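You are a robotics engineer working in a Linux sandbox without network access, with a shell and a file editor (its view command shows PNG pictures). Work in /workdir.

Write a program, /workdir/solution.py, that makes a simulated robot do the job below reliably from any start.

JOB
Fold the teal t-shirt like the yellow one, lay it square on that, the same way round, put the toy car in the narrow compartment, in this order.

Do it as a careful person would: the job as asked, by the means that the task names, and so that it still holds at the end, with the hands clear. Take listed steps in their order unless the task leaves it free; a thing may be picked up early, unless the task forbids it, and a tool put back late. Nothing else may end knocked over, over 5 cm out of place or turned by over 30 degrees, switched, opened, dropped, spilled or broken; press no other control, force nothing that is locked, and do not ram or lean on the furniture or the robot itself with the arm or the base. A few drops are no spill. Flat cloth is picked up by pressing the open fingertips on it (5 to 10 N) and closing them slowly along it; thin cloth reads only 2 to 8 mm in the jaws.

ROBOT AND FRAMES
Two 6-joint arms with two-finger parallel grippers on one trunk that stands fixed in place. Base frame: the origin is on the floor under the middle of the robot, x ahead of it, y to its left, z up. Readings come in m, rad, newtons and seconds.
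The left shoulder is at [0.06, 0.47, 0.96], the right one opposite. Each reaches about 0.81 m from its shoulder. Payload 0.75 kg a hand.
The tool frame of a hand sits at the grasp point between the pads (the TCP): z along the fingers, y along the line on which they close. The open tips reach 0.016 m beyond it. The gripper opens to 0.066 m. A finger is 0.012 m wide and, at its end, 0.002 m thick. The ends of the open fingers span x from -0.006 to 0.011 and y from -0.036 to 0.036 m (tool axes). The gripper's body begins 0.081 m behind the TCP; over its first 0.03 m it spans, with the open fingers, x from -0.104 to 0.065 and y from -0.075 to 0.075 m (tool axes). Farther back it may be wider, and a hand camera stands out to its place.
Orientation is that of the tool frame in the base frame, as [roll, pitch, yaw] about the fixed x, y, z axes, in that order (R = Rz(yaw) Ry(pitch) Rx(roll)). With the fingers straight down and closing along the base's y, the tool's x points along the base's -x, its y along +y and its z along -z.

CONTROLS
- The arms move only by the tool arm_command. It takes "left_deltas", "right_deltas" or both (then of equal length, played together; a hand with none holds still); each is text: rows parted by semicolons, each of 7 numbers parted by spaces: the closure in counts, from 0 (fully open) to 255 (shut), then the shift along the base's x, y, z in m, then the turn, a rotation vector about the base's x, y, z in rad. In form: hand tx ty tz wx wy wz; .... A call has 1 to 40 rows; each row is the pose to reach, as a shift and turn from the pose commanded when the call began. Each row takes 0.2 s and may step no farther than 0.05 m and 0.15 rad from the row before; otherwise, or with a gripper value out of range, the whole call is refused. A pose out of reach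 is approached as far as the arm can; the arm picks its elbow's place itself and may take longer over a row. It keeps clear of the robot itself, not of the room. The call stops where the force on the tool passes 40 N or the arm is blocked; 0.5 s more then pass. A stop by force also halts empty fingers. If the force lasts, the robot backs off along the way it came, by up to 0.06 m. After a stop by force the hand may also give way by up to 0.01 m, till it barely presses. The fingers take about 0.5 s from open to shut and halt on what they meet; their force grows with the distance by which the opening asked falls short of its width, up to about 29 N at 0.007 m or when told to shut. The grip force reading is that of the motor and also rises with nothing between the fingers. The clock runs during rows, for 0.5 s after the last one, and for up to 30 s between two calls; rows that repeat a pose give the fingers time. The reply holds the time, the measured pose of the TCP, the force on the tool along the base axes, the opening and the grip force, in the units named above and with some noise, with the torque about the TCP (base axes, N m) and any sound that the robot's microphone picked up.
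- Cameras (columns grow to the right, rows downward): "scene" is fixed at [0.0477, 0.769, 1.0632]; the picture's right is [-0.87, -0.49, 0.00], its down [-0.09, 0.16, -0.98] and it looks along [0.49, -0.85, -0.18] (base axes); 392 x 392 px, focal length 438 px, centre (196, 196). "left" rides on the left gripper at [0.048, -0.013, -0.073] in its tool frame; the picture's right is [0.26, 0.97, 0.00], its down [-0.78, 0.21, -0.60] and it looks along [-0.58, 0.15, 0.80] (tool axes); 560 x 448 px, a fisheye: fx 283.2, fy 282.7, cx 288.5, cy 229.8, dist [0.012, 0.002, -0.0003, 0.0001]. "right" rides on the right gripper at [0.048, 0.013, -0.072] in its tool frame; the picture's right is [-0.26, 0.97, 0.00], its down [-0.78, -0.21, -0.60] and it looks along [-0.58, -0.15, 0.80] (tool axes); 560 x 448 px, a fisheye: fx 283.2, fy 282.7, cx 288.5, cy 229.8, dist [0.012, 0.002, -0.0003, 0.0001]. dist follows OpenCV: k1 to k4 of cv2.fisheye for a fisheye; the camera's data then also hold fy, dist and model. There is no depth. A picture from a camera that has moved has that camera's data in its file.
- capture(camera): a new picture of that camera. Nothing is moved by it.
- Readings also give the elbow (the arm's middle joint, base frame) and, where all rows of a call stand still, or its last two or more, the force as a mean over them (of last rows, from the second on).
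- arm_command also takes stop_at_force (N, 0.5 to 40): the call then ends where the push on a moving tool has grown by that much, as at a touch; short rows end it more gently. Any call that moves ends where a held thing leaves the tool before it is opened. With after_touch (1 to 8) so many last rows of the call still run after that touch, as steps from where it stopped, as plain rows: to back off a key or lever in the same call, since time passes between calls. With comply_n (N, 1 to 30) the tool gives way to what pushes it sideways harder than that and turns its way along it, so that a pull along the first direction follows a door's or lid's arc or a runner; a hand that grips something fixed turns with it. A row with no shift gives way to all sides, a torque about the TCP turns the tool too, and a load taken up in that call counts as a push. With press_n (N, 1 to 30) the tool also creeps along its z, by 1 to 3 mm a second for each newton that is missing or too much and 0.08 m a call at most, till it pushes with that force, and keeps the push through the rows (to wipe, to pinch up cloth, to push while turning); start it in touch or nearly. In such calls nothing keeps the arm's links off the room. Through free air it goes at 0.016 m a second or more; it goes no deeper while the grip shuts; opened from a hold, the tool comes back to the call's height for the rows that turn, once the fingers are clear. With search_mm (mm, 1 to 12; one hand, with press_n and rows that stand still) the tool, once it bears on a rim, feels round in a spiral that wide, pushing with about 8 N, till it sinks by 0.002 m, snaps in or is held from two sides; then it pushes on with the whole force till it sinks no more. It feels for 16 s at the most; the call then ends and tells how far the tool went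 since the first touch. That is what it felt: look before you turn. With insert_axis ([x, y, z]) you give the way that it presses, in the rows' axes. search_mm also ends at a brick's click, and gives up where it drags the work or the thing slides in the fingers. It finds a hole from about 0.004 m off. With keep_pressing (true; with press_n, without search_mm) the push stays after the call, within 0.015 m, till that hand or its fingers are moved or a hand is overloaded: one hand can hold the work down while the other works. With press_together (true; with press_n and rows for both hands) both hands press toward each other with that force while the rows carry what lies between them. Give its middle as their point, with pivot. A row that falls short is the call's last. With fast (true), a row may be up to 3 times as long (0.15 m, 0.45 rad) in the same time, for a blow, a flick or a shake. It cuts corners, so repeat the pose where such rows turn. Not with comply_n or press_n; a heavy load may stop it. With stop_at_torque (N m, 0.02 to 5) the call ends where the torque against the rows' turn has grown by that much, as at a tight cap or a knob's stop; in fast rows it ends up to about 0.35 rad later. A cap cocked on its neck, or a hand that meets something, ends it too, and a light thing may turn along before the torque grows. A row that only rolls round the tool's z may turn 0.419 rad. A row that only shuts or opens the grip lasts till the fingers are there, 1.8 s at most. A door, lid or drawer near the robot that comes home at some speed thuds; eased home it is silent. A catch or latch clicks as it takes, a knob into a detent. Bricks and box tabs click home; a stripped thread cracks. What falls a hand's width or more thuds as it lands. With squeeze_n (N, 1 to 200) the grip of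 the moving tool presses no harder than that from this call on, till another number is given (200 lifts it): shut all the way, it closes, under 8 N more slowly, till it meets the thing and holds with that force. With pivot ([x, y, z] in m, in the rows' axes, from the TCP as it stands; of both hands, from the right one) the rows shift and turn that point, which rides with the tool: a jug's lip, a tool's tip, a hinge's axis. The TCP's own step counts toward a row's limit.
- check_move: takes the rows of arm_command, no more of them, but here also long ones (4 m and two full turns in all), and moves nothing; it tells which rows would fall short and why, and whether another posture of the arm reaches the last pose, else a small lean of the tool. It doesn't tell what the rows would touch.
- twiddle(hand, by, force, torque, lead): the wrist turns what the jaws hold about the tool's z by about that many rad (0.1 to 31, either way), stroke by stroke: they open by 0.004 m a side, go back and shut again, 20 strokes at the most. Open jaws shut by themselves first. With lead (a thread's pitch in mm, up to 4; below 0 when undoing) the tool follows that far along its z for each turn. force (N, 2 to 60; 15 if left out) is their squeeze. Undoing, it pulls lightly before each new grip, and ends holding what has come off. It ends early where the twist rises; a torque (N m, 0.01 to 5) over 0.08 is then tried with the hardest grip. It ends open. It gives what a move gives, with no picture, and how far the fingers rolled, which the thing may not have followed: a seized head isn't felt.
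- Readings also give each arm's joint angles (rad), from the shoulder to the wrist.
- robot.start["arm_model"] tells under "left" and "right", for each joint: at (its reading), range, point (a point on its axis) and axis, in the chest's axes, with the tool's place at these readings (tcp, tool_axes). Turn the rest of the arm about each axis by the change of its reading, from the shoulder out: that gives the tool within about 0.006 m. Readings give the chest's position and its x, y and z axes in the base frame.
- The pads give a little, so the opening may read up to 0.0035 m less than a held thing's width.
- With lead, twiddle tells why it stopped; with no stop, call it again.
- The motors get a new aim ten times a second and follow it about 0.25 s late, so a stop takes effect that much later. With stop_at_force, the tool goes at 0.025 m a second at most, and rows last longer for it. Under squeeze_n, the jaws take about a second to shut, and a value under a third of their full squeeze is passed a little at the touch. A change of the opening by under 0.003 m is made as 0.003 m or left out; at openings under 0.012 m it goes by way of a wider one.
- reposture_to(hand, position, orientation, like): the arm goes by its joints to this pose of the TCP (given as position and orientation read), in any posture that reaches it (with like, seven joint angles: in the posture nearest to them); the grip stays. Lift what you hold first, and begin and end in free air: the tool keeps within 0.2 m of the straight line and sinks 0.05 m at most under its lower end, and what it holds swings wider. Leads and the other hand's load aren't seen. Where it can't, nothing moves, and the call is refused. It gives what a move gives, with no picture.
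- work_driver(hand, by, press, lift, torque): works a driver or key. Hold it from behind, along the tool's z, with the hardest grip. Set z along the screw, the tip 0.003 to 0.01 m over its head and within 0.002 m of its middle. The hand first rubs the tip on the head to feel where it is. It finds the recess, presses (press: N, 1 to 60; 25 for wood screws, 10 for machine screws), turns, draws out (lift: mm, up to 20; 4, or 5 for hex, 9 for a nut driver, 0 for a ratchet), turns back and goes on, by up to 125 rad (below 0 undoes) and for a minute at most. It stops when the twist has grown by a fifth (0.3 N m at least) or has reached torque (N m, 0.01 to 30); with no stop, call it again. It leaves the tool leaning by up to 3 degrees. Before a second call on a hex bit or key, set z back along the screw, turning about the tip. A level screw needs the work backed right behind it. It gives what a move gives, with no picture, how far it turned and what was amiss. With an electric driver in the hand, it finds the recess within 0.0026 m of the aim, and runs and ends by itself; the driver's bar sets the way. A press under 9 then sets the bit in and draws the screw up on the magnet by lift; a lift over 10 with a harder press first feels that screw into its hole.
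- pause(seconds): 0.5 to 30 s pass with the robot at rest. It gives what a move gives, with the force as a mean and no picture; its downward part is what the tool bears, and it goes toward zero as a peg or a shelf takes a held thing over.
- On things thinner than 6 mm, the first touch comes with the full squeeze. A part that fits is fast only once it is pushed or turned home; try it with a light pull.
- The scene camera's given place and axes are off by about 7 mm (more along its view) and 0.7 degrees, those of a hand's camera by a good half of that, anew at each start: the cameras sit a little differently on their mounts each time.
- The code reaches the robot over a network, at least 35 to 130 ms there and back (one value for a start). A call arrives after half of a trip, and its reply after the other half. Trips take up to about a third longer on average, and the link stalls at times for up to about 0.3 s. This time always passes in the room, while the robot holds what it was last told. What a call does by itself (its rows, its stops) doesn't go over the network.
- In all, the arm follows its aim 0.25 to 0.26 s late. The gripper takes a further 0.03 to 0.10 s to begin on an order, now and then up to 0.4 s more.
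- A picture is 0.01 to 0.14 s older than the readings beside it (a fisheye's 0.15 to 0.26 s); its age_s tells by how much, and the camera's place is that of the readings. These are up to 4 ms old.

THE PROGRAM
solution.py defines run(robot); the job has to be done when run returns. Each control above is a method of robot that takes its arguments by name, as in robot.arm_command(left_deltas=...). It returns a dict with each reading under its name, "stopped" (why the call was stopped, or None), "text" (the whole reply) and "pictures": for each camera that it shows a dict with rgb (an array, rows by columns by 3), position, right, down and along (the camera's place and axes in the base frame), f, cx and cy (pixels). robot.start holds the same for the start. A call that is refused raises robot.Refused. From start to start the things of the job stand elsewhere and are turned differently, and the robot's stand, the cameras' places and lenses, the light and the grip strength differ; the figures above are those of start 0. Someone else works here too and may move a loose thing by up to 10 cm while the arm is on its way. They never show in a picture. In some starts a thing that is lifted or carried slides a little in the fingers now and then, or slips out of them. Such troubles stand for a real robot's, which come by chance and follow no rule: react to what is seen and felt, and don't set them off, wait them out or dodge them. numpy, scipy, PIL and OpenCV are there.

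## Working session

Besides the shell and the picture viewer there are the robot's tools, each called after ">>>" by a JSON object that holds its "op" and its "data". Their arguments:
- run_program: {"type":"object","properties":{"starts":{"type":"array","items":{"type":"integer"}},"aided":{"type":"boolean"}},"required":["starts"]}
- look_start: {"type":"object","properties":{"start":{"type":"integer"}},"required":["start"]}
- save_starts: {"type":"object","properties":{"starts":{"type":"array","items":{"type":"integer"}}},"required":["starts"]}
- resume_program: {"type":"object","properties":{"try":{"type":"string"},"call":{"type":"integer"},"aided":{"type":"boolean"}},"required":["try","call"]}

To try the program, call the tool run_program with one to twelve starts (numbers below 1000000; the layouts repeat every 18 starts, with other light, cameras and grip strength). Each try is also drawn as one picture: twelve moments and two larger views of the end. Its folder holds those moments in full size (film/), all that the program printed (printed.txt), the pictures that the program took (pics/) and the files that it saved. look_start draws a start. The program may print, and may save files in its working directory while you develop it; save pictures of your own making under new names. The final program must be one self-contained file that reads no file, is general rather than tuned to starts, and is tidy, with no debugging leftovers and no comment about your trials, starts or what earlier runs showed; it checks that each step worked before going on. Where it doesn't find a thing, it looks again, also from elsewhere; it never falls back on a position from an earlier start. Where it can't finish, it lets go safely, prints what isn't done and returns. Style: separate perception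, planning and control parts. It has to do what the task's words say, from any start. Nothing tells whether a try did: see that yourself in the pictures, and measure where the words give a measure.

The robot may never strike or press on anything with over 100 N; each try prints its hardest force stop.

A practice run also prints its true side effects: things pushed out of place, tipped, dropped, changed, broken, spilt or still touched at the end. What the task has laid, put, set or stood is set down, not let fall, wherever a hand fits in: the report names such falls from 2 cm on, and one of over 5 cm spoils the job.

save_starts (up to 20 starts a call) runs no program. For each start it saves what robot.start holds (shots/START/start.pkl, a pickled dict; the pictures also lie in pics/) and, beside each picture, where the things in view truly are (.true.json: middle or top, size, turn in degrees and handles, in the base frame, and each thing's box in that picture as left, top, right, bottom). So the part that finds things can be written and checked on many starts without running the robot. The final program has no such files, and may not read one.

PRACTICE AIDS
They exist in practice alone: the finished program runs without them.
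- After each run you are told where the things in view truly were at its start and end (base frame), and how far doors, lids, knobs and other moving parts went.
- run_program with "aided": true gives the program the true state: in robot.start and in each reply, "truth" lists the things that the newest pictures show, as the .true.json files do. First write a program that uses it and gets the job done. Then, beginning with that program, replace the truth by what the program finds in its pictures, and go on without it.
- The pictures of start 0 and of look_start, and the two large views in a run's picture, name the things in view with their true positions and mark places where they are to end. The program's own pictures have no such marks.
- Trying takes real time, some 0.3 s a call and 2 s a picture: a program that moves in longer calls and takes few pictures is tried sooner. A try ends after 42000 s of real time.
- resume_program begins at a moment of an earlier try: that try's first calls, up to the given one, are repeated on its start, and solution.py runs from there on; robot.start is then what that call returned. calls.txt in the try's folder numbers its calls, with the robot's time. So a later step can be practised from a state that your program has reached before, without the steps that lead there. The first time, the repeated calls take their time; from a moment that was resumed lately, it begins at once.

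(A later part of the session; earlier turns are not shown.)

View /workdir/runs/049_start16/film.png

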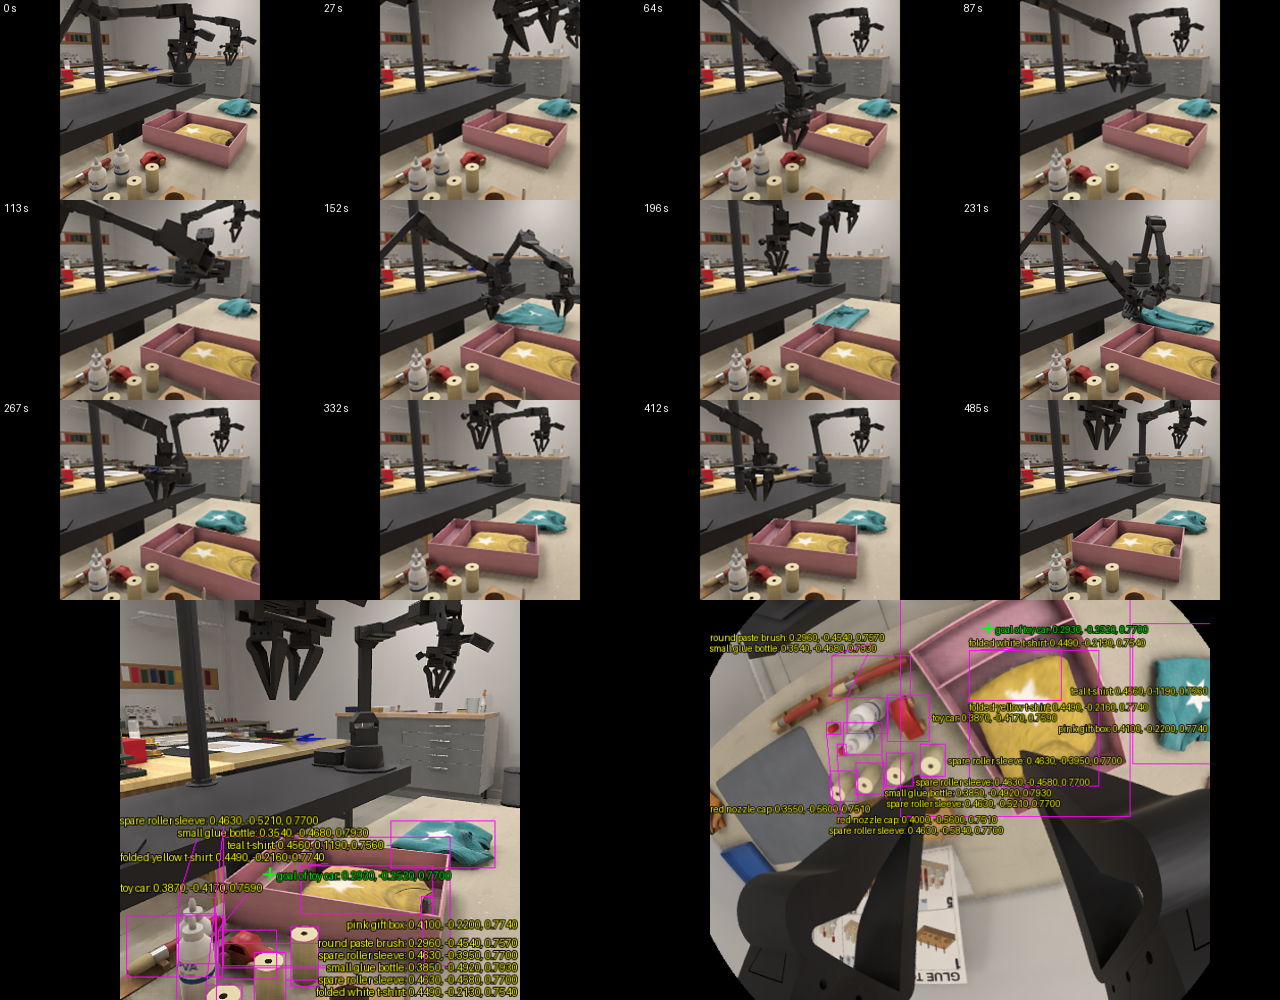

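```bash
cd /workdir; ls; wc -l src/*.py dev/tail.py; ls dev; ls -d */ | head -50
```

```text
cal
dev
pics
runs
shots
solution.py
src
start0
  207 src/a_geometry.py
  195 src/b1_calibration.py
  206 src/b2_things.py
  148 src/b3_shirt.py
  351 src/c_planning.py
  247 src/d_control.py
  371 src/e_task.py
  127 dev/tail.py
 1852 total
__pycache__
ba.py
base.py
build.sh
crop.py
dry.py
ed.py
fric.py
g.sh
h.py
last.sh
layouts.py
lines.py
m0.png
m12.png
m6.png
montage.py
ms.png
mv.py
ov.py
pick.py
raw.py
show.py
sol.py
src_old
steps.py
steps2.py
steps3.py
steps4.py
t.png
t1.png
t_cal.py
t_col.py
t_kin.py
t_plan.py
t_r.py
t_r2.py
t_th.py
t_w.py
t_w2.py
t_x.py
t_y.py
t_z.py
tail.py
top.py
tv.py
u.png
v.sh
viz.py
cal/
dev/
pics/
runs/
shots/
src/
start0/
```

```bash
cd /workdir; cat src/e_task.py
```

```text
# =====================================================================================
# The job
# =====================================================================================

MOST_STEPS = 40
PARKED = {"left": Pose(np.array([0.33, 0.42, 1.05]), tool_axes(0.0)),
          "right": Pose(np.array([0.3, -0.25, 1.0]), tool_axes(rad(30)))}
VIEWPOINTS = ((-25, 0.0, -0.05), (20, 0.0, 0.04), (-55, 0.05, -0.12), (0, 0.12, 0.08), (-10, -0.08, 0.0))
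FOLDING, LAYING, STOWING = "fold the t-shirt", "lay it on the yellow one", "put the car in the compartment"


class Job:
    """The steps of the job. Each looks first, checks what the last one left, and names the next."""

    def __init__(self, robot):
        self.robot = robot
        self.hands = Hands(robot)
        self.arms = self.hands.arms
        self.undone = [FOLDING, LAYING, STOWING]
        self.bench = self.box = self.pile = self.compartment = self.car = self.parking = None
        self.home = None            # where the box stood when it was first moved
        self.shirt_place = self.collar = None
        self.way_back = None        # how to put back a held thing other than the shirt
        self.surveys = self.failed_liftings = self.foldings = 0

    def work(self, step, most=MOST_STEPS):
        for _ in range(most):
            try:
                step = step()
            except (Failure, ValueError, self.robot.Refused) as trouble:
                print(f"Trouble in {step.__name__}: {trouble}")
                self.let_go()
            if step is None:
                return

    # ---------------------------------------------------------------- looking

    def views_of(self, place, height):
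        """Ever more pictures of a place, from several sides."""
        hand, other = HANDS if place[1] > self.bench.right else HANDS[::-1]
        views, side = [], SIDES[hand]
        aside = {} if self.hands.holding[other] else {other: PARKED[other]}
        for yaw, ahead, across in VIEWPOINTS:
            pose = viewing(self.arms[hand], place + [ahead, across * side], height, rad(yaw) * side)
            self.hands.travel(FULL_OPENING, **{hand: pose}, **aside)
            views += self.hands.look(hand)
            yield views

    def look_at_shirt(self, level=0.004, height=0.45, enough=None):
        """Find the shirt; looks on till all of it is seen, or as much as is `enough`."""
        shirt = None
        for views in self.views_of(self.shirt_place, height):
            shirt = find_shirt(views, level)
            if shirt and (enough(shirt) if enough else shirt.whole and len(views) > 1):
                break
        if shirt is None:
            self.shirt_place = self.box.centre if self.shirt_place[1] > 0 else hanging_place(self.bench)
            raise Failure("the teal shirt is not seen")
        self.shirt_place = shirt.block(0.0).centre
        return shirt

    def look_at_box(self):
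        """Find the box again, and with it what it holds; gives the pictures."""
        for views in self.views_of(self.box.centre, 0.42):
            box = find_box(views, self.pile) if len(views) > 1 else None
            if box and dist(box.size, self.box.size) < 0.015:
                self.box_is_at(box._replace(size=self.box.size))
                return views
        raise Failure("the box is not seen")

    def box_is_at(self, box):
        self.pile, self.compartment = self.pile.carried(self.box, box), self.compartment.carried(self.box, box)
        self.box = box

    def floor_at(self, place):
        """The height of what a thing at this place would rest on."""
        if self.box.distance(place) > 0:
            return 0.0
        if self.compartment.distance(place) < 0.003:
            return COMPARTMENT_FLOOR
        return PILE_HEIGHT + PACKET_HEIGHT * (LAYING not in self.undone)

    def car_in(self, views):
        """The car in these pictures, on the table or in the box."""
        for floor in (0.0, COMPARTMENT_FLOOR, self.floor_at(self.pile.centre)):
            car = find_car(views, floor)
            if car and self.floor_at(car.centre) == floor:
                return car
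        return None

    def look_at_car(self):
        """Find the car where it was last, else anywhere on the table."""
        places = [np.array([self.bench.near + ahead, y]) for ahead in (0.15, 0.42) for y in (-0.4, -0.1, 0.2)]
        for place in [self.car.centre] + places:
            for views in itertools.islice(self.views_of(place, 0.33), 2):
                car = self.car_in(views[-1:])
                if car:
                    self.car = car
                    return
        raise Failure("the car is not seen")

    # ---------------------------------------------------------------- getting ready

    def survey(self):
        hands, views = self.hands, []
        shift = np.array([(0.0, 0.0, 0.0), (0.03, -0.05, 0.02), (-0.02, 0.04, 0.01)])[self.surveys % 3]
        self.surveys += 1
        hands.rest()
        for poses in survey_poses(shift):
            hands.travel(**poses)
            views += hands.look(*HANDS)
        self.bench = bench_on(calibrate(views, list(self.arms.values())))
        hands.aim = {h: hands.pose(h) for h in HANDS}
        self.pile, self.car = find_pile(views), find_car(views)
        self.box = self.pile and find_box(views, self.pile)
        shirt = find_shirt(views, 0.004)
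        if not (self.box and self.car and shirt):
            raise Failure("not all things of the job are seen")
        self.shirt_place = shirt.block(0.0).centre
        self.compartment = find_compartment(views, self.box, self.pile)
        self.parking = parking_place(self.arms["right"], self.bench, self.box, *free_room(views, self.car))
        return self.spread

    def make_way(self):
        """Take the car out of the ways on which the box is moved."""
        for _ in range(3):
            self.look_at_car()
            room = room_from_box(self.car.centre[None], self.bench, self.home or self.box)[0]
            if room > 0.05 or dist(self.car.centre, self.parking) < 0.02:
                return
            self.carry_car(self.parking, self.arms["right"].bearing(self.parking))
        raise Failure("the car stays in the box's way")

    # ---------------------------------------------------------------- folding

    def spread(self):
        """Lift the shirt by a sleeve, take its lowest corner, and lay it out with one side folded over."""
        hands, left = self.hands, self.arms["left"]
        self.undone = [FOLDING, LAYING, STOWING]
        shirt = self.look_at_shirt()
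        if self.box.distance(shirt.outline).min() < 0 or self.shirt_place[1] < self.bench.right:
            return self.fetch
        aside = box_off_the_bench(self.bench, self.home or self.box)
        if not self.box.stands_as(aside):
            self.make_way()
            self.move_box(aside)
            return self.spread
        corner = corner_to_lift(left, shirt, self.bench, self.failed_liftings // 2)
        self.failed_liftings += 1
        if corner is None:
            return self.fetch
        hands.travel(FULL_OPENING, right=round_the_hanging_end(self.arms["right"], self.bench)[0])
        hands.pinch(lambda extra: {"left": corner_pinch(left, corner, 0.012 + extra)}, 0.03)
        self.shirt_place = np.array([self.bench.near + 0.15, self.bench.right + 0.2])
        hands.move(0.04, left=hoisting(left, hands.aim["left"], self.bench))
        span = self.take_hanging_end()
        self.failed_liftings = 0
        hands.move(**diagonal_lay(self.arms, self.bench, span))
        hands.release(["left"], 0.03)
        self.lay_out()
        return self.fold_side

    def take_hanging_end(self):
        """Take the hanging shirt's lowest end with the right hand; gives the length between the hands."""
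        hands, arm = self.hands, self.arms["right"]
        arc = round_the_hanging_end(arm, self.bench)
        for _ in range(3):
            views = hands.look("right", wait=1.0)
            hands.move(0.04, 0.13, right=arc[1:])
            holder = hands.pose("left").tip
            ends = hanging_ends(views + hands.look("right"), holder)
            if ends:
                end = max(ends, key=lambda end: dist(end, holder)) - 0.004 * UP
                hands.move(0.03, opening=0.055, right=taking_the_end(arm, self.bench, end))
                hands.set_opening(["right"], SHUT, 2)
                if hands.holding["right"]:
                    return dist(holder, end)
            hands.move(0.04, 0.13, FULL_OPENING, right=arc[::-1])
        raise Failure("the shirt's hanging end was not caught")

    def lay_out(self):
        """Take the shoulder above the hem corner that the right hand holds, and lay the shirt on its front."""
        hands = self.hands
        shirt = self.look_at_shirt(enough=lambda shirt: shirt.star is not None)
        lie = fit_pattern(shirt, OPEN_TOP)
        if lie.fit < 0.8 or shirt.star is None or dist(lie.table(HEM_CORNER), hands.pose("right").tip[:2]) > 0.09:
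            raise Failure("the shirt has not come to lie open on its back")
        hands.pinch(lambda extra: {"left": shoulder_pinch(self.arms["left"], shirt, lie, 0.018 + extra)})
        held = hands.held()
        if not 0.27 < dist(held["left"].tip, held["right"].tip) < 0.36:
            raise Failure("the hands do not hold the ends of one side")
        ways, turning = curtain_lay(self.arms, self.bench, held)
        hands.move(0.033, **ways)
        hands.move(0.02, right=turning)
        hands.release(HANDS)
        self.shirt_place = np.array([self.bench.near + 0.15, self.bench.right + 0.18])

    def fetch(self):
        """Bring a shirt that lies in the box or off the bench back onto the bench."""
        hand = min(HANDS, key=lambda h: self.arms[h].radius(self.shirt_place))
        shirt = self.look_at_shirt(self.floor_at(self.shirt_place) + 0.01)
        pose = fetching_pinch(self.arms[hand], shirt, self.box, self.floor_at)
        self.hands.pinch(lambda extra: {hand: raised(pose, -extra)}, 0.04)
        self.hands.move(0.035, **{hand: setting_down(self.arms[hand], raised(pose, 0.05), self.bench)})
        self.hands.release([hand], 0.04)
        self.shirt_place = hanging_place(self.bench)
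        return self.spread

    def start_again(self, fault):
        print("The shirt is folded anew:", fault)
        self.foldings += 1
        return self.spread

    def leeway(self):
        """By how much the checks on the folds are eased, so that the job does not go round for ever."""
        return 0.004 * self.foldings

    def fold_side(self):
        """Fold the side that still lies open over the back."""
        shirt = self.look_at_shirt()
        lie = fit_pattern(shirt, OPEN_SIDE)
        corner = shirt.corner_near(lie.table(HEM_CORNER))
        folded = np.median(folded_edge(shirt, lie))
        if lie.fit < 0.85 or corner is None or shirt.star is not None or abs(folded - 0.08) > 0.025 + self.leeway():
            return self.start_again("it does not lie flat on its front with one side folded")
        self.collar = lie.angle + np.pi / 2
        self.hands.pinch(lambda extra: {"left": sleeve_pinch(self.arms["left"], shirt, lie, 0.013 + extra),
                                        "right": hem_pinch(self.arms["right"], corner, 0.016 + extra)}, 0.023)
        crease = np.clip(STRIP_WIDTH - folded, 0.075, 0.09)
        self.hands.move(0.025, 0.13, **side_fold(self.arms, lie, self.hands.held(), crease))
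        self.hands.release(HANDS)
        return self.fold_across

    def fold_across(self):
        """Turn the strip's collar toward the robot, then fold the collar half over the hem half."""
        shirt = self.look_at_shirt(0.008, 0.48)
        strip = shirt.block(self.collar)
        if np.abs(strip.size - (STRIP_LENGTH, STRIP_WIDTH)).max() > 0.035 + self.leeway():
            return self.start_again("its sides are not folded in")
        if abs(wrap(strip.yaw - np.pi)) > rad(25):
            self.hands.drag("left", strip_swing(self.arms["left"], self.bench, strip))
            self.collar, self.shirt_place = np.pi, np.array([self.bench.near + 0.17, 0.13])
            return self.fold_across
        strip = strip.facing(0.0)
        self.hands.scoop(side_scoops(strip, shirt.sides(strip, FLIP_HOLD - strip.size[0] / 2)), 0.045)
        self.hands.move(0.025, 0.13, **collar_flip(self.arms, self.bench, strip, self.hands.held()))
        self.hands.withdraw(0.04)
        self.shirt_place = self.shirt_place - [0.06, 0.0]
        return self.lay_on_pile

    # ---------------------------------------------------------------- laying

    def lay_on_pile(self):
        """Bring the box within reach of both hands, and carry the folded shirt onto the yellow one."""
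        self.make_way()
        shirt = self.look_at_shirt(0.018, 0.38)
        packet = shirt.block(0.0)
        if shirt.star is None or np.abs(packet.size - PACKET_SIZE).max() > 0.028 + self.leeway():
            return self.start_again("it has not come out in the size of the yellow one")
        self.undone = [LAYING, STOWING]
        edges = shirt.sides(packet, packet.size[0] / 2 - CARRY_HOLD)
        views = self.move_box(box_for_laying(self.arms, self.bench, self.box, self.pile, packet, edges))
        self.pile = find_pile(views) or self.pile
        self.compartment = find_compartment(views, self.box, self.pile)
        self.hands.scoop(side_scoops(packet, edges), 0.064)
        self.hands.move(0.02, 0.08, **carrying(self.arms, packet, self.hands.held(), self.pile))
        self.hands.withdraw(0.03)
        return self.check_pile

    def check_pile(self):
        self.look_at_box()
        self.shirt_place = self.pile.centre
        shirt = self.look_at_shirt(PILE_HEIGHT + PACKET_HEIGHT, 0.42)
        local = self.pile.local(shirt.outline)
        overhang = np.abs(np.abs([local.min(0), local.max(0)]) - PACKET_SIZE / 2).max()
        if shirt.star is None or overhang > 0.026 + self.leeway():
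            return self.start_again("it does not lie square on the yellow one")
        self.undone = [STOWING]
        return self.stow_car

    # ---------------------------------------------------------------- the car and the box

    def stow_car(self):
        """Put the box back where it stood, and the car into its narrow compartment."""
        self.return_box()
        self.look_at_car()
        if self.compartment.distance(self.car.centre) > 0:
            self.carry_car(self.compartment.centre, self.compartment.yaw + np.pi / 2)
            return self.stow_car
        self.undone = []
        return None

    def carry_car(self, place, yaw):
        """Carry the car to this place; from beyond the right hand's reach, the left one brings it nearer first."""
        hands, hand = self.hands, "right"
        if self.arms[hand].radius(self.car.centre) > max(0.62, self.arms["left"].radius(self.car.centre)):
            hand, place, yaw = "left", np.array([self.bench.near + 0.08, 0.0]), np.pi / 2
        arm = self.arms[hand]
        hands.travel(FULL_OPENING, **{hand: raised(car_grip(arm, self.car), 0.11)})
        car = self.car_in(hands.look(hand))
        if car is None or dist(car.centre, self.car.centre) > 0.02:
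            raise Failure("the car is no longer where it was")
        grip = car_grip(arm, car)
        hands.move(0.02, opening=0.056, **{hand: raised(grip, 0.045)})
        hands.move(0.015, **{hand: hands.corrected(hand, grip)})
        hands.set_opening([hand], SHUT, 3)
        self.way_back = []
        if not 0.018 < hands.width[hand] < 0.045:
            raise Failure("the car was not caught")
        goal = car._replace(centre=place, yaw=yaw, top=TABLE_Z + self.floor_at(place) + CAR_HEIGHT)
        way = car_way(arm, self.box, car, goal)
        self.way_back = [way[2], way[1], way[0], grip]
        hands.move(0.022, **{hand: way})
        hands.move(0.012, **{hand: hands.corrected(hand, raised(car_grip(arm, goal), -0.002))})
        hands.release([hand], hands.width[hand] + 0.008)
        self.car, self.way_back = goal, None

    def return_box(self):
        if self.home:
            self.move_box(self.home)
        else:
            self.look_at_box()
        self.home = None

    def move_box(self, place):
        """Slide the box by its end wall till it is seen to stand at this place; gives the last pictures."""
        hands, arm = self.hands, self.arms["right"]
        for _ in range(3):
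            views = self.look_at_box()
            if self.box.stands_as(place):
                return views
            hands.travel(0.03, right=wall_grip(arm, self.box, 0.17))
            hands.move(0.018, right=wall_grip(arm, self.box, 0.047))
            hands.set_opening(["right"], SHUT, 3)
            self.way_back = []
            if not hands.holding["right"]:
                raise Failure("the box's wall was not caught")
            self.home = self.home or self.box
            hands.move(0.02, 0.06, right=wall_grip(arm, place, 0.047))
            hands.release(["right"], 0.03)
            self.way_back = None
            self.box_is_at(place)
        raise Failure("the box does not come to its place")

    # ---------------------------------------------------------------- ending

    def let_go(self):
        """Set down what the hands hold, and send them to rest."""
        hands, way_back, self.way_back = self.hands, self.way_back, None
        holding = [h for h in HANDS if hands.holding[h]]
        hands.holding = {h: False for h in HANDS}
        for action in (lambda: hands.release([h for h in HANDS if h not in holding[:1]], 0.04),
                       lambda: hands.move(**{h: setting_down(self.arms[h], hands.aim[h], self.bench)
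                                             if way_back is None else way_back for h in holding[:1]}),
                       lambda: hands.release(holding[:1], 0.04, 0.14), hands.rest):
            try:
                action()
            except (Failure, self.robot.Refused) as trouble:
                print("Trouble in letting go:", trouble)

    def tidy_up(self):
        if self.home:
            self.return_box()
        self.hands.rest()


def run(robot):
    job = Job(robot)
    job.work(job.survey)
    job.work(job.tidy_up, 3)
    print("Not done: " + ", ".join(job.undone) if job.undone else "The job is done.")
```

```bash
cd /workdir; cat src/a_geometry.py src/c_planning.py
```

```text
"""Fold the teal t-shirt, lay it on the yellow one and put the toy car in the narrow compartment."""
import itertools
import re
from collections import namedtuple

import cv2
import numpy as np
from scipy import ndimage
from scipy.optimize import least_squares, minimize
from scipy.spatial import cKDTree
from scipy.spatial.transform import Rotation

# =====================================================================================
# Geometry
# =====================================================================================

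HANDS = ("left", "right")
TABLE_Z = 0.74
TIP = 0.016                     # the fingertips lie this far beyond the TCP
FULL_OPENING = 0.066
UP = np.array([0.0, 0.0, 1.0])
FINGERS_DOWN = np.diag([-1.0, 1.0, -1.0])
rad = np.radians

Pose = namedtuple("Pose", "tip R")      # the point between the fingertips and the tool's axes


class Failure(Exception):
    """A step that could not be done."""


def unit(v):
    v = np.asarray(v, float)
    return v / max(np.linalg.norm(v), 1e-12)


def rot(w):
    return cv2.Rodrigues(np.asarray(w, float).reshape(3, 1))[0]


def rotvec(R):
    return Rotation.from_matrix(R).as_rotvec()


def nearest_rotation(M):
    u, _, v = np.linalg.svd(M)
    return u @ v


def wrap(angle):
    return (angle + np.pi) % (2 * np.pi) - np.pi


def heading(v):
    return float(np.arctan2(v[1], v[0]))


def along(angle):
    return np.array([np.cos(angle), np.sin(angle)])


def perp(v):
    return np.array([-v[1], v[0]])


def dist(a, b):
    return float(np.linalg.norm(np.asarray(a, float) - b))


def above(xy, height):
    return np.array([xy[0], xy[1], TABLE_Z + height])


def tool_axes(yaw, lean=0.0, toward=None):
    """Fingers down with the camera facing `yaw`, the tips then swung by `lean` to `toward`."""
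    toward = yaw if toward is None else toward
    return rot(lean * np.array([np.sin(toward), -np.cos(toward), 0.0])) @ rot(UP * yaw) @ FINGERS_DOWN


def between(a, b, t):
    return Pose(a.tip + t * (b.tip - a.tip), rot(t * rotvec(b.R @ a.R.T)) @ a.R)


class Arm:
    """Kinematics of one arm, and the errors between its readings and its true pose."""

    LINK_MASSES = (0.8, 0.8, 0.9)

    def __init__(self, model, chest):
        real = [0, 1, 3, 4, 5, 6]
        self.q0 = np.array(model["at"])[real]
        self.limits = np.array(model["range"])[real]
        self.points = np.array(model["point"])[real] + chest
        self.axes = np.array([unit(a) for a in np.array(model["axis"])[real]])
        self.p0 = np.array(model["tcp"]) + chest
        self.R0 = nearest_rotation(np.array(model["tool_axes"]).T)
        self.shoulder = self.points[1]
        upper = self.points[2] - self.points[1]
        self.lengths = (np.linalg.norm(upper), dist(self.points[4], self.points[2]),
                        dist(self.p0, self.points[4]))
        self.sign = np.sign(self.axes[0, 2])
        self.bend = np.arctan2(upper[:2] @ along(self.sign * self.q0[0]), upper[2]) - self.q0[1]
        self.limits[2, 0] = self.bend + 0.1
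        self.errors = np.zeros(18)      # joint offsets, joint sags, camera turn, camera shift

    def frames(self, q):
        """Points on the joints' axes, these axes, and the TCP's place and axes."""
        R, t, points, axes = np.eye(3), np.zeros(3), [], []
        for point, axis, angle in zip(self.points, self.axes, q - self.q0):
            points.append(R @ point + t)
            axes.append(R @ axis)
            turn = rot(axis * angle)
            t, R = R @ (point - turn @ point) + t, R @ turn
        return np.array(points), np.array(axes), R @ self.p0 + t, R @ self.R0

    def forward(self, q):
        p, R = self.frames(q)[2:]
        return Pose(p + TIP * R[:, 2], R)

    def inverse(self, pose):
        l1, l2, l3 = self.lengths
        z = pose.R[:, 2]
        wrist = pose.tip - (l3 + TIP) * z - self.shoulder
        swing, reach = heading(wrist), np.linalg.norm(wrist)
        if not 0.05 < reach < l1 + l2:
            return None
        upper = (np.arctan2(np.hypot(*wrist[:2]), wrist[2])
                 - np.arccos((l1 ** 2 + reach ** 2 - l2 ** 2) / (2 * l1 * reach)))
        lower = upper + np.pi - np.arccos((l1 ** 2 + l2 ** 2 - reach ** 2) / (2 * l1 * l2))
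        side = np.append(perp(along(swing)), 0.0)
        forearm = np.append(along(swing) * np.sin(lower), np.cos(lower))
        hinge = unit(np.cross(forearm, z))
        return np.array([
            self.sign * swing, upper - self.bend, lower - upper + self.bend,
            self.sign * np.arctan2(np.cross(side, hinge) @ forearm, side @ hinge),
            np.arccos(np.clip(forearm @ z, -1, 1)),
            self.sign * np.arctan2(np.cross(hinge, pose.R[:, 1]) @ z, hinge @ pose.R[:, 1])])

    def margin(self, pose):
        """The angle by which the nearest joint stays off its limit; below zero if out of reach."""
        q = self.inverse(pose)
        if q is None:
            return -1.0
        return float(min((q - self.limits[:, 0]).min(), (self.limits[:, 1] - q).min(), q[4] - 0.1))

    def gravity_torque(self, q):
        points, axes, _, R = self.frames(q)
        centres = [(points[1] + points[2]) / 2, (points[2] + points[4]) / 2, points[4] + 0.09 * R[:, 2]]
        torque = np.zeros(6)
        for centre, mass, last in zip(centres, self.LINK_MASSES, (1, 2, 5)):
            moments = np.cross(centre - points[:last + 1], -9.81 * mass * UP)
            torque[:last + 1] += (moments * axes[:last + 1]).sum(1)
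        return torque

    def joint_error(self, q):
        return self.errors[:6] + self.errors[6:12] * self.gravity_torque(q)

    def true_pose(self, read):
        q = self.inverse(read)
        return read if q is None else self.forward(q + self.joint_error(q))

    def bearing(self, point):
        return heading(np.asarray(point)[:2] - self.shoulder[:2])

    def radius(self, point):
        return dist(np.asarray(point)[:2], self.shoulder[:2])


class Camera:
    """A picture with the place and the lens of its camera."""

    def __init__(self, picture):
        self.rgb = picture["rgb"]
        self.p = np.array(picture["position"], float)
        self.R = nearest_rotation(np.array([picture["right"], picture["down"], picture["along"]]).T)
        self.focal = np.array([picture["f"], picture.get("fy", picture["f"])])
        self.centre = np.array([picture["cx"], picture["cy"]])
        self.k = np.array(picture["dist"]) if "dist" in picture else None

    def stretch(self, angle):
        a2 = angle * angle
        return 1 + a2 * (self.k[0] + a2 * (self.k[1] + a2 * (self.k[2] + a2 * self.k[3])))

    def project(self, points):
        local = (np.asarray(points, float) - self.p) @ self.R
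        if self.k is None:
            return local[..., :2] / np.maximum(local[..., 2:], 1e-6) * self.focal + self.centre
        off_axis = np.hypot(local[..., 0], local[..., 1])
        angle = np.arctan2(off_axis, local[..., 2])
        scale = angle * self.stretch(angle) / np.maximum(off_axis, 1e-9)
        return local[..., :2] * scale[..., None] * self.focal + self.centre

    def own_rays(self, pixels):
        m = (np.asarray(pixels, float) - self.centre) / self.focal
        bent = np.maximum(np.linalg.norm(m, axis=-1), 1e-9)
        angle = np.arctan(bent)
        if self.k is not None:
            for _ in range(6):
                angle = bent / self.stretch(angle)
        return np.concatenate([m * (np.sin(angle) / bent)[..., None], np.cos(angle)[..., None]], -1)

    def rays(self, pixels):
        return self.own_rays(pixels) @ self.R.T

    def on_plane(self, pixels, z):
        d = self.rays(pixels)
        return self.p + d * ((z - self.p[2]) / d[..., 2])[..., None]
# =====================================================================================
# Planning: poses
# =====================================================================================

HAND_HULL = np.array([(0.065, 0.0, -0.09), (0.03, 0.075, -0.097), (0.03, -0.075, -0.097), (-0.03, 0.075, -0.097),
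                      (-0.03, -0.075, -0.097), (0.0, 0.06, -0.06), (0.0, -0.06, -0.06), (-0.115, 0.0, -0.125)])
CAMERA_PLACE, CLEAR_SIGHT = np.array([0.048, 0.0, -0.089]), np.array([-0.22, 0.0, 1.0])     # in the tool's axes
GOOD_MARGIN = 0.15
NEAREST_X = 0.265       # the hands keep this far from the trunk
SIDES = {"left": 1, "right": -1}
REST = {h: Pose(np.array([0.36, 0.3 * side, 1.08]), FINGERS_DOWN) for h, side in SIDES.items()}


def raised(pose, height):
    return Pose(pose.tip + UP * height, pose.R)


def backed(pose, distance):
    return Pose(pose.tip - pose.R[:, 2] * distance, pose.R)


def yaw_of(pose):
    return heading(-perp(pose.R[:2, 1]))


def nearer_way_round(yaw, direction):
    """The yaw or its opposite, whichever is nearer to the direction."""
    return direction + wrap(2 * (yaw - direction)) / 2


def reaching(arm, tip, yaw, toward=None, least=0.0):
    """The pose at `tip` that leans least, toward the arm's bearing unless told otherwise."""
    tip = np.asarray(tip, float)
    toward = arm.bearing(tip) if toward is None else toward
    most = 50 + 400 * np.clip(tip[2] - TABLE_Z - 0.04, 0, 0.15)
    poses = [Pose(tip, tool_axes(yaw, lean, toward)) for lean in np.arange(least, rad(most), rad(2))]
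    return max(poses, key=lambda pose: min(arm.margin(pose), GOOD_MARGIN))


def sidelong(arm, tip, yaw, toward, lean=rad(40)):
    """A pose that leans this way, or as nearly so as the arm's reach allows."""
    sense = np.sign(wrap(arm.bearing(tip) - toward))
    poses = [Pose(tip, tool_axes(yaw, lean + min(swing / 2, rad(9)), toward + sense * swing))
             for swing in rad(np.arange(0, 50, 2))]
    return max(poses, key=lambda pose: min(arm.margin(pose), 0.1))


def pinching(arm, place, yaw, height=0.0):
    """The pose for a pinch: it leans only so that both fingertips stay level."""
    toward = nearer_way_round(yaw, arm.bearing(place))
    R = reaching(arm, above(place, height - 0.012), yaw, toward).R
    return Pose(above(place, height) + 0.006 * np.clip(R[2, 0] / 0.15, -1, 1) * R[:, 0], R)


def scooping(arm, edge, inward, yaw, depth, height, opening):
    """A pose leaning over an edge, its lower fingertip at that depth within the edge and that height."""
    R = sidelong(arm, above(edge + along(inward) * 0.04, 0.015), yaw, inward).R
    return Pose(above(edge + along(inward) * depth, height) + R[:, 1] * np.sign(R[2, 1]) * opening / 2, R)


def viewing(arm, target, height, yaw):
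    """A pose whose camera sees the target from that height, clear of the fingers."""
    poses = []
    for lean in rad(sorted(range(-20, 50, 2), key=abs)):
        R = tool_axes(yaw, lean, arm.bearing(target))
        sight = R @ CLEAR_SIGHT
        poses.append(Pose(above(target, 0.0) + sight * height / sight[2] - R @ CAMERA_PLACE, R))
    return max(poses, key=lambda pose: min(arm.margin(pose), GOOD_MARGIN, arm.radius(pose.tip) - 0.1,
                                           GOOD_MARGIN + pose.tip[0] - NEAREST_X))


def survey_poses(shift):
    """Poses of both hands whose pictures, taken together, show the table from many sides."""
    plan = [((0.36, 0.30, 1.12), 0, 0, 0), ((0.44, 0.42, 1.05), 60, 0, 0), ((0.42, 0.38, 1.0), 20, 25, -90),
            ((0.40, 0.25, 1.0), -20, 25, 90), ((0.34, 0.2, 0.92), -10, 0, 0), ((0.42, 0.26, 1.10), -80, 0, 0),
            ((0.56, 0.25, 1.08), -150, 22, -25), ((0.52, 0.22, 1.05), -30, 15, -25)]
    return [{h: Pose((np.array(tip) + shift) * [1, side, 1], tool_axes(rad(yaw * side), rad(lean), rad(toward * side)))
             for h, side in SIDES.items()} for tip, yaw, lean, toward in plan]


# =====================================================================================
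# Planning: unfolding and folding
# =====================================================================================

Bench = namedtuple("Bench", "near right left")      # the part of the table where the shirt is folded
STRIP_WIDTH, STRIP_LENGTH, PACKET_SIZE = 0.162, 0.385, np.array([0.195, 0.18])
HANGING_END_Z, HANGING_LENGTH = 0.93, 0.41


def bench_on(table):
    return Bench(table.near, min(-0.05, table.left - 0.39), table.left)


def ways_through(arms, legs, yaws):
    """Poses for both hands; a leg gives each hand's x, y, height and, unless it is the usual one, yaw."""
    return {h: [reaching(arms[h], above(leg[i][:2], leg[i][2]), (*leg[i], yaws[i])[3]) for leg in legs]
            for i, h in enumerate(HANDS)}


def corner_to_lift(arm, shirt, bench, attempt):
    """The corner to lift the shirt by: a sleeve's tip if one is known, else near and sharp corners in turn."""
    def usable(corner):
        return (arm.radius(corner.place) < 0.67 and corner.place[0] > bench.near + 0.005
                and bench.right - 0.03 < corner.place[1] < bench.left)

    corners = sorted(filter(usable, shirt.corners()), key=lambda c: arm.radius(c.place) + (c.sharpness < rad(60)))
    choice = [tip for tip in open_sleeve_tips(shirt) if usable(tip)] + corners
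    return choice[attempt % len(choice)] if choice else None


def corner_pinch(arm, corner, depth):
    place = corner.place + depth * corner.inward
    return pinching(arm, place, nearer_way_round(heading(corner.inward), arm.bearing(place)))


def hanging_place(bench):
    return np.array([max(bench.near + 0.14, 0.42), bench.right + 0.17])


def hoisting(arm, start, bench):
    place = hanging_place(bench)
    return [raised(start, 0.04),
            reaching(arm, np.append((start.tip[:2] + place) / 2, 1.1), arm.bearing(place), least=rad(30)),
            reaching(arm, np.append(place, HANGING_END_Z + HANGING_LENGTH), arm.bearing(place), least=rad(60))]


def round_the_hanging_end(arm, bench):
    """Three poses on an arc round the hanging shirt's end, looking at it."""
    place = hanging_place(bench)
    ways = arm.bearing(place) + rad([45, 0, -40])
    return [Pose(np.append(place + [0, -0.03] - along(way) * 0.18, HANGING_END_Z + 0.04), tool_axes(way, rad(lean)))
            for way, lean in zip(ways, (65, 42, 65))]


def taking_the_end(arm, bench, end):
    pose = Pose(end, tool_axes(arm.bearing(hanging_place(bench)) - rad(35), rad(78)))
    return [backed(pose, distance) for distance in (0.06, 0.02, -0.008)]


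def diagonal_lay(arms, bench, span):
    """Stretch the shirt between the hands, then lay it down while drawing it toward the robot."""
    x, y = np.clip(bench.near + 0.015, 0.27, 0.35), min(bench.right + 0.05, bench.left - 0.41)
    start = hanging_place(bench)[0] + 0.03
    legs = [((start, y + 0.33, 0.5), (start, y + 0.03, 0.26))]
    legs += [((x + ahead, y + span - 0.02, height), (x + ahead, y, height))
             for ahead, height in ((0.23, 0.335), (0.275, 0.305), (0.195, 0.215), (0.035, 0.06), (0.0, 0.02))]
    return ways_through(arms, legs, rad([-45, 60]))


def setting_down(arm, start, bench):
    """A way that lays cloth, held by one hand, down on the bench."""
    if start.tip[2] < TABLE_Z + 0.04:
        return [Pose(np.maximum(start.tip, [bench.near + 0.02, -1.0, 0.0]), start.R)]
    place = hanging_place(bench)
    out = along(arm.bearing(place))
    legs = [((2 * start.tip[:2] + place) / 3, 0.38), (place, 0.42), (place + 0.05 * out, 0.27), (place - 0.1 * out, 0.03)]
    return [reaching(arm, above(*leg), arm.bearing(place)) for leg in legs]


def shoulder_pinch(arm, shirt, lie, depth):
    """A pinch on the shoulder, beside the collar, where the first fold is to run."""
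    points = lie.pattern(shirt.outline)
    top = points[np.abs(points[:, 0] - 0.105) < 0.004, 1].max()
    return pinching(arm, lie.table((0.105, top - depth)), lie.angle)


def curtain_lay(arms, bench, held):
    """Lift the shirt by a shoulder and a hem corner and lay it out flat, the held side folded over.

    Gives both hands' ways, and the right hand's further way that turns the hem corner over."""
    left, right = held["left"].tip, held["right"].tip
    x, y, span = max(bench.near + 0.04, 0.29), bench.right + 0.012, dist(left[:2], right[:2])
    far, yaws = min(x + 0.44, 0.795), (0.0, rad(65))
    yaw = yaw_of(held["left"])
    legs = [((left[0] - 0.01, left[1], 0.05, yaw), (right[0] + 0.005, right[1] + 0.003, 0.04)),
            ((x + 0.2, y + span - 0.02, 0.26, yaw / 2), (x + 0.08, y, 0.24))]
    for x_left, up_left, x_right, up_right in (
            (far - 0.16, 0.375, far - 0.24, 0.36), (far, 0.345, far - 0.10, 0.32), (x + 0.36, 0.29, x + 0.31, 0.26),
            (x + 0.28, 0.245, x + 0.255, 0.21), (x + 0.15, 0.14, x + 0.13, 0.125),
            (x + 0.02, 0.035, x - 0.005, 0.045), (x, 0.018, x - 0.03, 0.025)):
        apart = np.sqrt(span ** 2 - (x_left - x_right) ** 2 - (up_left - up_right) ** 2)
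        legs.append(((x_left, y + apart, up_left), (x_right, y, up_right)))
    turning = [reaching(arms["right"], above((x + ahead, y), height), yaws[1])
               for ahead, height in ((-0.025, 0.042), (-0.005, 0.042), (0.008, 0.03), (0.015, 0.016))]
    return ways_through(arms, legs, yaws), turning


def hem_pinch(arm, corner, depth):
    return pinching(arm, corner.place + depth * corner.inward, heading(corner.inward) - np.pi / 2)


def sleeve_pinch(arm, shirt, lie, depth):
    """A pinch on the sleeve's upper edge near its tip, with the wrist wound up for turning it over."""
    outward = unit(lie.table(SLEEVE_TIP) - lie.table(SHOULDER))
    place = shirt.nearest(lie.table(SLEEVE_TIP) - 0.03 * outward) - depth * perp(outward)
    return pinching(arm, place, min(heading(outward) + np.pi, arm.bearing(place) + rad(160)))


def side_fold(arms, lie, held, crease):
    """Fold the open side over at the crease; the left hand rolls so that the sleeve turns over with it."""
    left, right = (lie.pattern(held[h].tip) for h in HANDS)
    sleeve, hem = left[0] - crease, max(right[0] - crease - 0.004, 0.038)
    yaws = [yaw_of(held[h]) % (2 * np.pi) for h in HANDS]
    ways = {h: [] for h in HANDS}
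    for out, up, up_hem, rolled in ((0.97, 0.2, 0.015, 0.0), (0.6, 0.65, 0.035, 0.25), (0.05, 0.98, 0.048, 0.5),
                                    (-0.4, 0.88, 0.045, 0.75), (-0.75, 0.55, 0.033, 0.95), (-0.97, 0.2, 0.018, 1.0)):
        yaw = yaws[0] + rolled * (lie.angle + rad(30) - yaws[0])
        tip = above(lie.table((crease + out * sleeve, left[1])), up * sleeve)
        ways["left"].append(sidelong(arms["left"], tip, yaw, lie.angle - np.pi / 2, rad(35)) if rolled
                            else Pose(tip, held["left"].R))
        tip = above(lie.table((right[0] - hem + out * hem, right[1])), up_hem)
        ways["right"].append(reaching(arms["right"], tip, yaws[1]))
    return ways


def strip_swing(arm, bench, strip):
    """Draw the strip round by its hem end, on an arc, till the collar points to the robot."""
    radius, start, end = 0.205, strip.yaw - np.pi, rad(-10)
    first = strip.at((0.085 - strip.size[0] / 2 + radius, 0))
    last = np.array([min(bench.near + 0.311, 0.655), 0.12]) - radius * along(end)
    poses = []
    for share in np.linspace(0, 1, 9):
        angle, pivot = start + share * (end - start), first + min(share / 0.375, 1) * (last - first)
        poses.append(pinching(arm, pivot + radius * along(angle), angle, 0.005))
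    return poses


def side_scoops(block, edges):
    """For each hand its edge, the heading that leads in from there, and its yaw."""
    return {h: (edge, block.yaw - side * np.pi / 2, block.yaw) for (h, side), edge in zip(SIDES.items(), edges)}


PACKET_Y = 0.12
FLIP_HOLD, CARRY_HOLD = 0.085, 0.06     # how far from the collar the hands hold for the last fold, and for carrying


def collar_flip(arms, bench, strip, held):
    """Draw the strip back, then roll its collar half over the hem half, low, so that the sides stay folded."""
    left, right = (held[h].tip[:2] for h in HANDS)
    start = strip._replace(centre=(left + right) / 2)
    back = strip._replace(centre=np.array([max(bench.near - 0.085, NEAREST_X), PACKET_Y]), yaw=0.0)
    half, end = dist(left, right) / 2 + 0.004, strip.size[0] - FLIP_HOLD - 0.083
    legs = [(start, 0.0, 0.02, 0), (back, 0.015, 0.025, 0), (back, 0.0, 0.06, 45), (back, 0.01, 0.075, 85),
            (back, 0.05, 0.085, 120), (back, end - 0.01, 0.085, 135), (back, end, 0.055, 146),
            (back, end - 0.003, 0.03, 150)]
    return abreast(arms, half, legs)


def abreast(arms, half, legs):
    """Ways for hands that hold both sides; a leg gives a block, how far ahead in it, the height and the roll."""
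    return {h: [sidelong(arms[h], above(block.at((ahead, side * half)), height), block.yaw + side * rad(roll),
                         block.yaw - side * np.pi / 2) for block, ahead, height, roll in legs]
            for h, side in SIDES.items()}


def carrying(arms, packet, held, pile):
    """Carry the packet onto the pile: its hanging fold touches first, and the rest is laid out from there."""
    left, right = (held[h].tip[:2] for h in HANDS)
    hold, top = packet.local((left + right) / 2), pile.top - TABLE_Z
    start, end = packet._replace(centre=packet.at(hold)), pile._replace(centre=pile.at(hold))
    legs = [(start, 0.0, 0.04, 0), (start, -0.025, 0.12, -10), (start, -0.03, 0.2, -15), (end, -0.072, 0.2, -15),
            (end, -0.063, top + 0.11, -15), (end, -0.018, top + 0.07, -15), (end, 0.006, top + 0.045, -10),
            (end, 0.006, top + 0.026, 0)]
    return abreast(arms, dist(left, right) / 2 + 0.001, legs)


def fetching_pinch(arm, shirt, box, floor_at):
    """A pinch on a stray shirt: well within its outline, near the arm and clear of the box's walls."""
    plan = Plan(TABLE_Z, shirt.outline.min(0) - 0.01, shirt.outline.max(0) + 0.01)
    depth = ndimage.distance_transform_edt(plan.filled(shirt.outline)) * plan.cell
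    places = plan.points[..., :2]
    radius = np.linalg.norm(places - arm.shoulder[:2], axis=2)
    worth = np.minimum(np.minimum(depth, 0.04), np.abs(box.distance(places)) - 0.02) - 0.1 * np.maximum(radius, 0.45)
    place = places[np.unravel_index(np.argmax(np.where(depth > 0, worth, -1)), worth.shape)]
    return pinching(arm, place, arm.bearing(place), floor_at(place))


# =====================================================================================
# Planning: the box and the car
# =====================================================================================

def wall_grip(arm, box, height):
    """A pose astride the box's end wall."""
    return reaching(arm, above(box.at((-box.size[0] / 2, 0)), height), box.yaw + np.pi / 2)


LAYING_YAW = rad(15)


def box_for_laying(arms, bench, box, pile, packet, edges):
    """Where the box must stand for both hands to reach the pile, with room to take up the packet."""
    edge, inward, yaw = side_scoops(packet, edges)["right"]
    poses = [scooping(arms["right"], edge, inward, yaw, depth, 0.0, FULL_OPENING) for depth in (-0.016, 0.02)]
    hand = np.concatenate([pose.tip + HAND_HULL @ pose.R.T for pose in poses])
    hand = hand[hand[:, 2] < box.top + 0.01]

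    def worth(place):
        left_side, end_wall = pile.carried(box, place).at((0.045, 0.075)), place.at((-box.size[0] / 2, 0))
        return min(0.73 - arms["left"].radius(left_side), place.distance(hand).min() - 0.008,
                   end_wall[0] - NEAREST_X + 0.015, 2 * (place.centre[0] - bench.near - 0.055))

    return max((box._replace(centre=np.array([x, y]), yaw=LAYING_YAW)
                for x in np.arange(0.38, 0.52, 0.005) for y in np.arange(-0.25, -0.17, 0.005)), key=worth)


def box_off_the_bench(bench, box):
    """Where the box leaves the bench free: where it stands, if it does so there."""
    outline = stitched(np.r_[box.corners(), box.corners()[:1]])
    if outline[outline[:, 0] < bench.near + 0.36, 1].max(initial=-1.0) < bench.right - 0.07:
        return box
    return box._replace(centre=np.array([max(box.centre[0], bench.near + 0.3), bench.right - 0.08 - box.size[1] / 2]),
                        yaw=0.0)


def room_from_box(places, bench, box):
    """How far places lie from the bench and from the ways on which the box will be moved."""
    stops = [box, box_off_the_bench(bench, box),
             box._replace(centre=np.array([max(bench.near + 0.06, 0.4), -0.23]), yaw=LAYING_YAW)]
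    passing = [a._replace(centre=a.centre + share * (b.centre - a.centre), yaw=a.yaw + share * (b.yaw - a.yaw))
               for a, b in itertools.combinations(stops, 2) for share in np.linspace(0, 1, 6)]
    return np.min([block.distance(places) for block in passing] + [bench.right - 0.1 - places[:, 1]], 0)


def parking_place(arm, bench, box, places, room):
    """The roomiest place for the car to wait at, its length along the table's edge or across it."""
    radius = np.linalg.norm(places - arm.shoulder[:2], axis=1)
    usable = (0.21 < radius) & (radius < 0.5) & (places[:, 0] > bench.near + 0.04) & (places[:, 1] > -0.55)
    places, room = places[usable], room[usable]
    return places[np.argmax(np.minimum(room, room_from_box(places, bench, box)))]


CAR_GRIP = 0.015        # the fingertips' height over the car's underside
CAR_CLEARANCE = 0.015


def car_grip(arm, car):
    """A pose astride the middle of the car's body."""
    return reaching(arm, np.append(car.centre, car.top - CAR_HEIGHT + CAR_GRIP),
                    nearer_way_round(car.yaw, arm.bearing(car.centre) + rad(20)))


def car_way(arm, box, car, goal):
    """Carry the car low, so that it would not roll far if it slipped, and lift it only for the box's wall."""
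    start, end = car_grip(arm, car), car_grip(arm, goal)
    poses = [between(start, end, share) for share in np.linspace(0, 1, 21)]
    near_box = [box.distance(pose.tip) < 0.042 for pose in poses]
    turn = near_box.index(True) if any(near_box) else 10
    low = start.tip[2] + CAR_CLEARANCE
    high = max(low, box.top + CAR_GRIP + CAR_CLEARANCE) if any(near_box) else low
    return [Pose(np.append(pose.tip[:2], z), pose.R)
            for pose, z in ((start, low), (poses[max(turn - 1, 0)], low), (poses[max(turn - 1, 0)], high), (end, high))]
```

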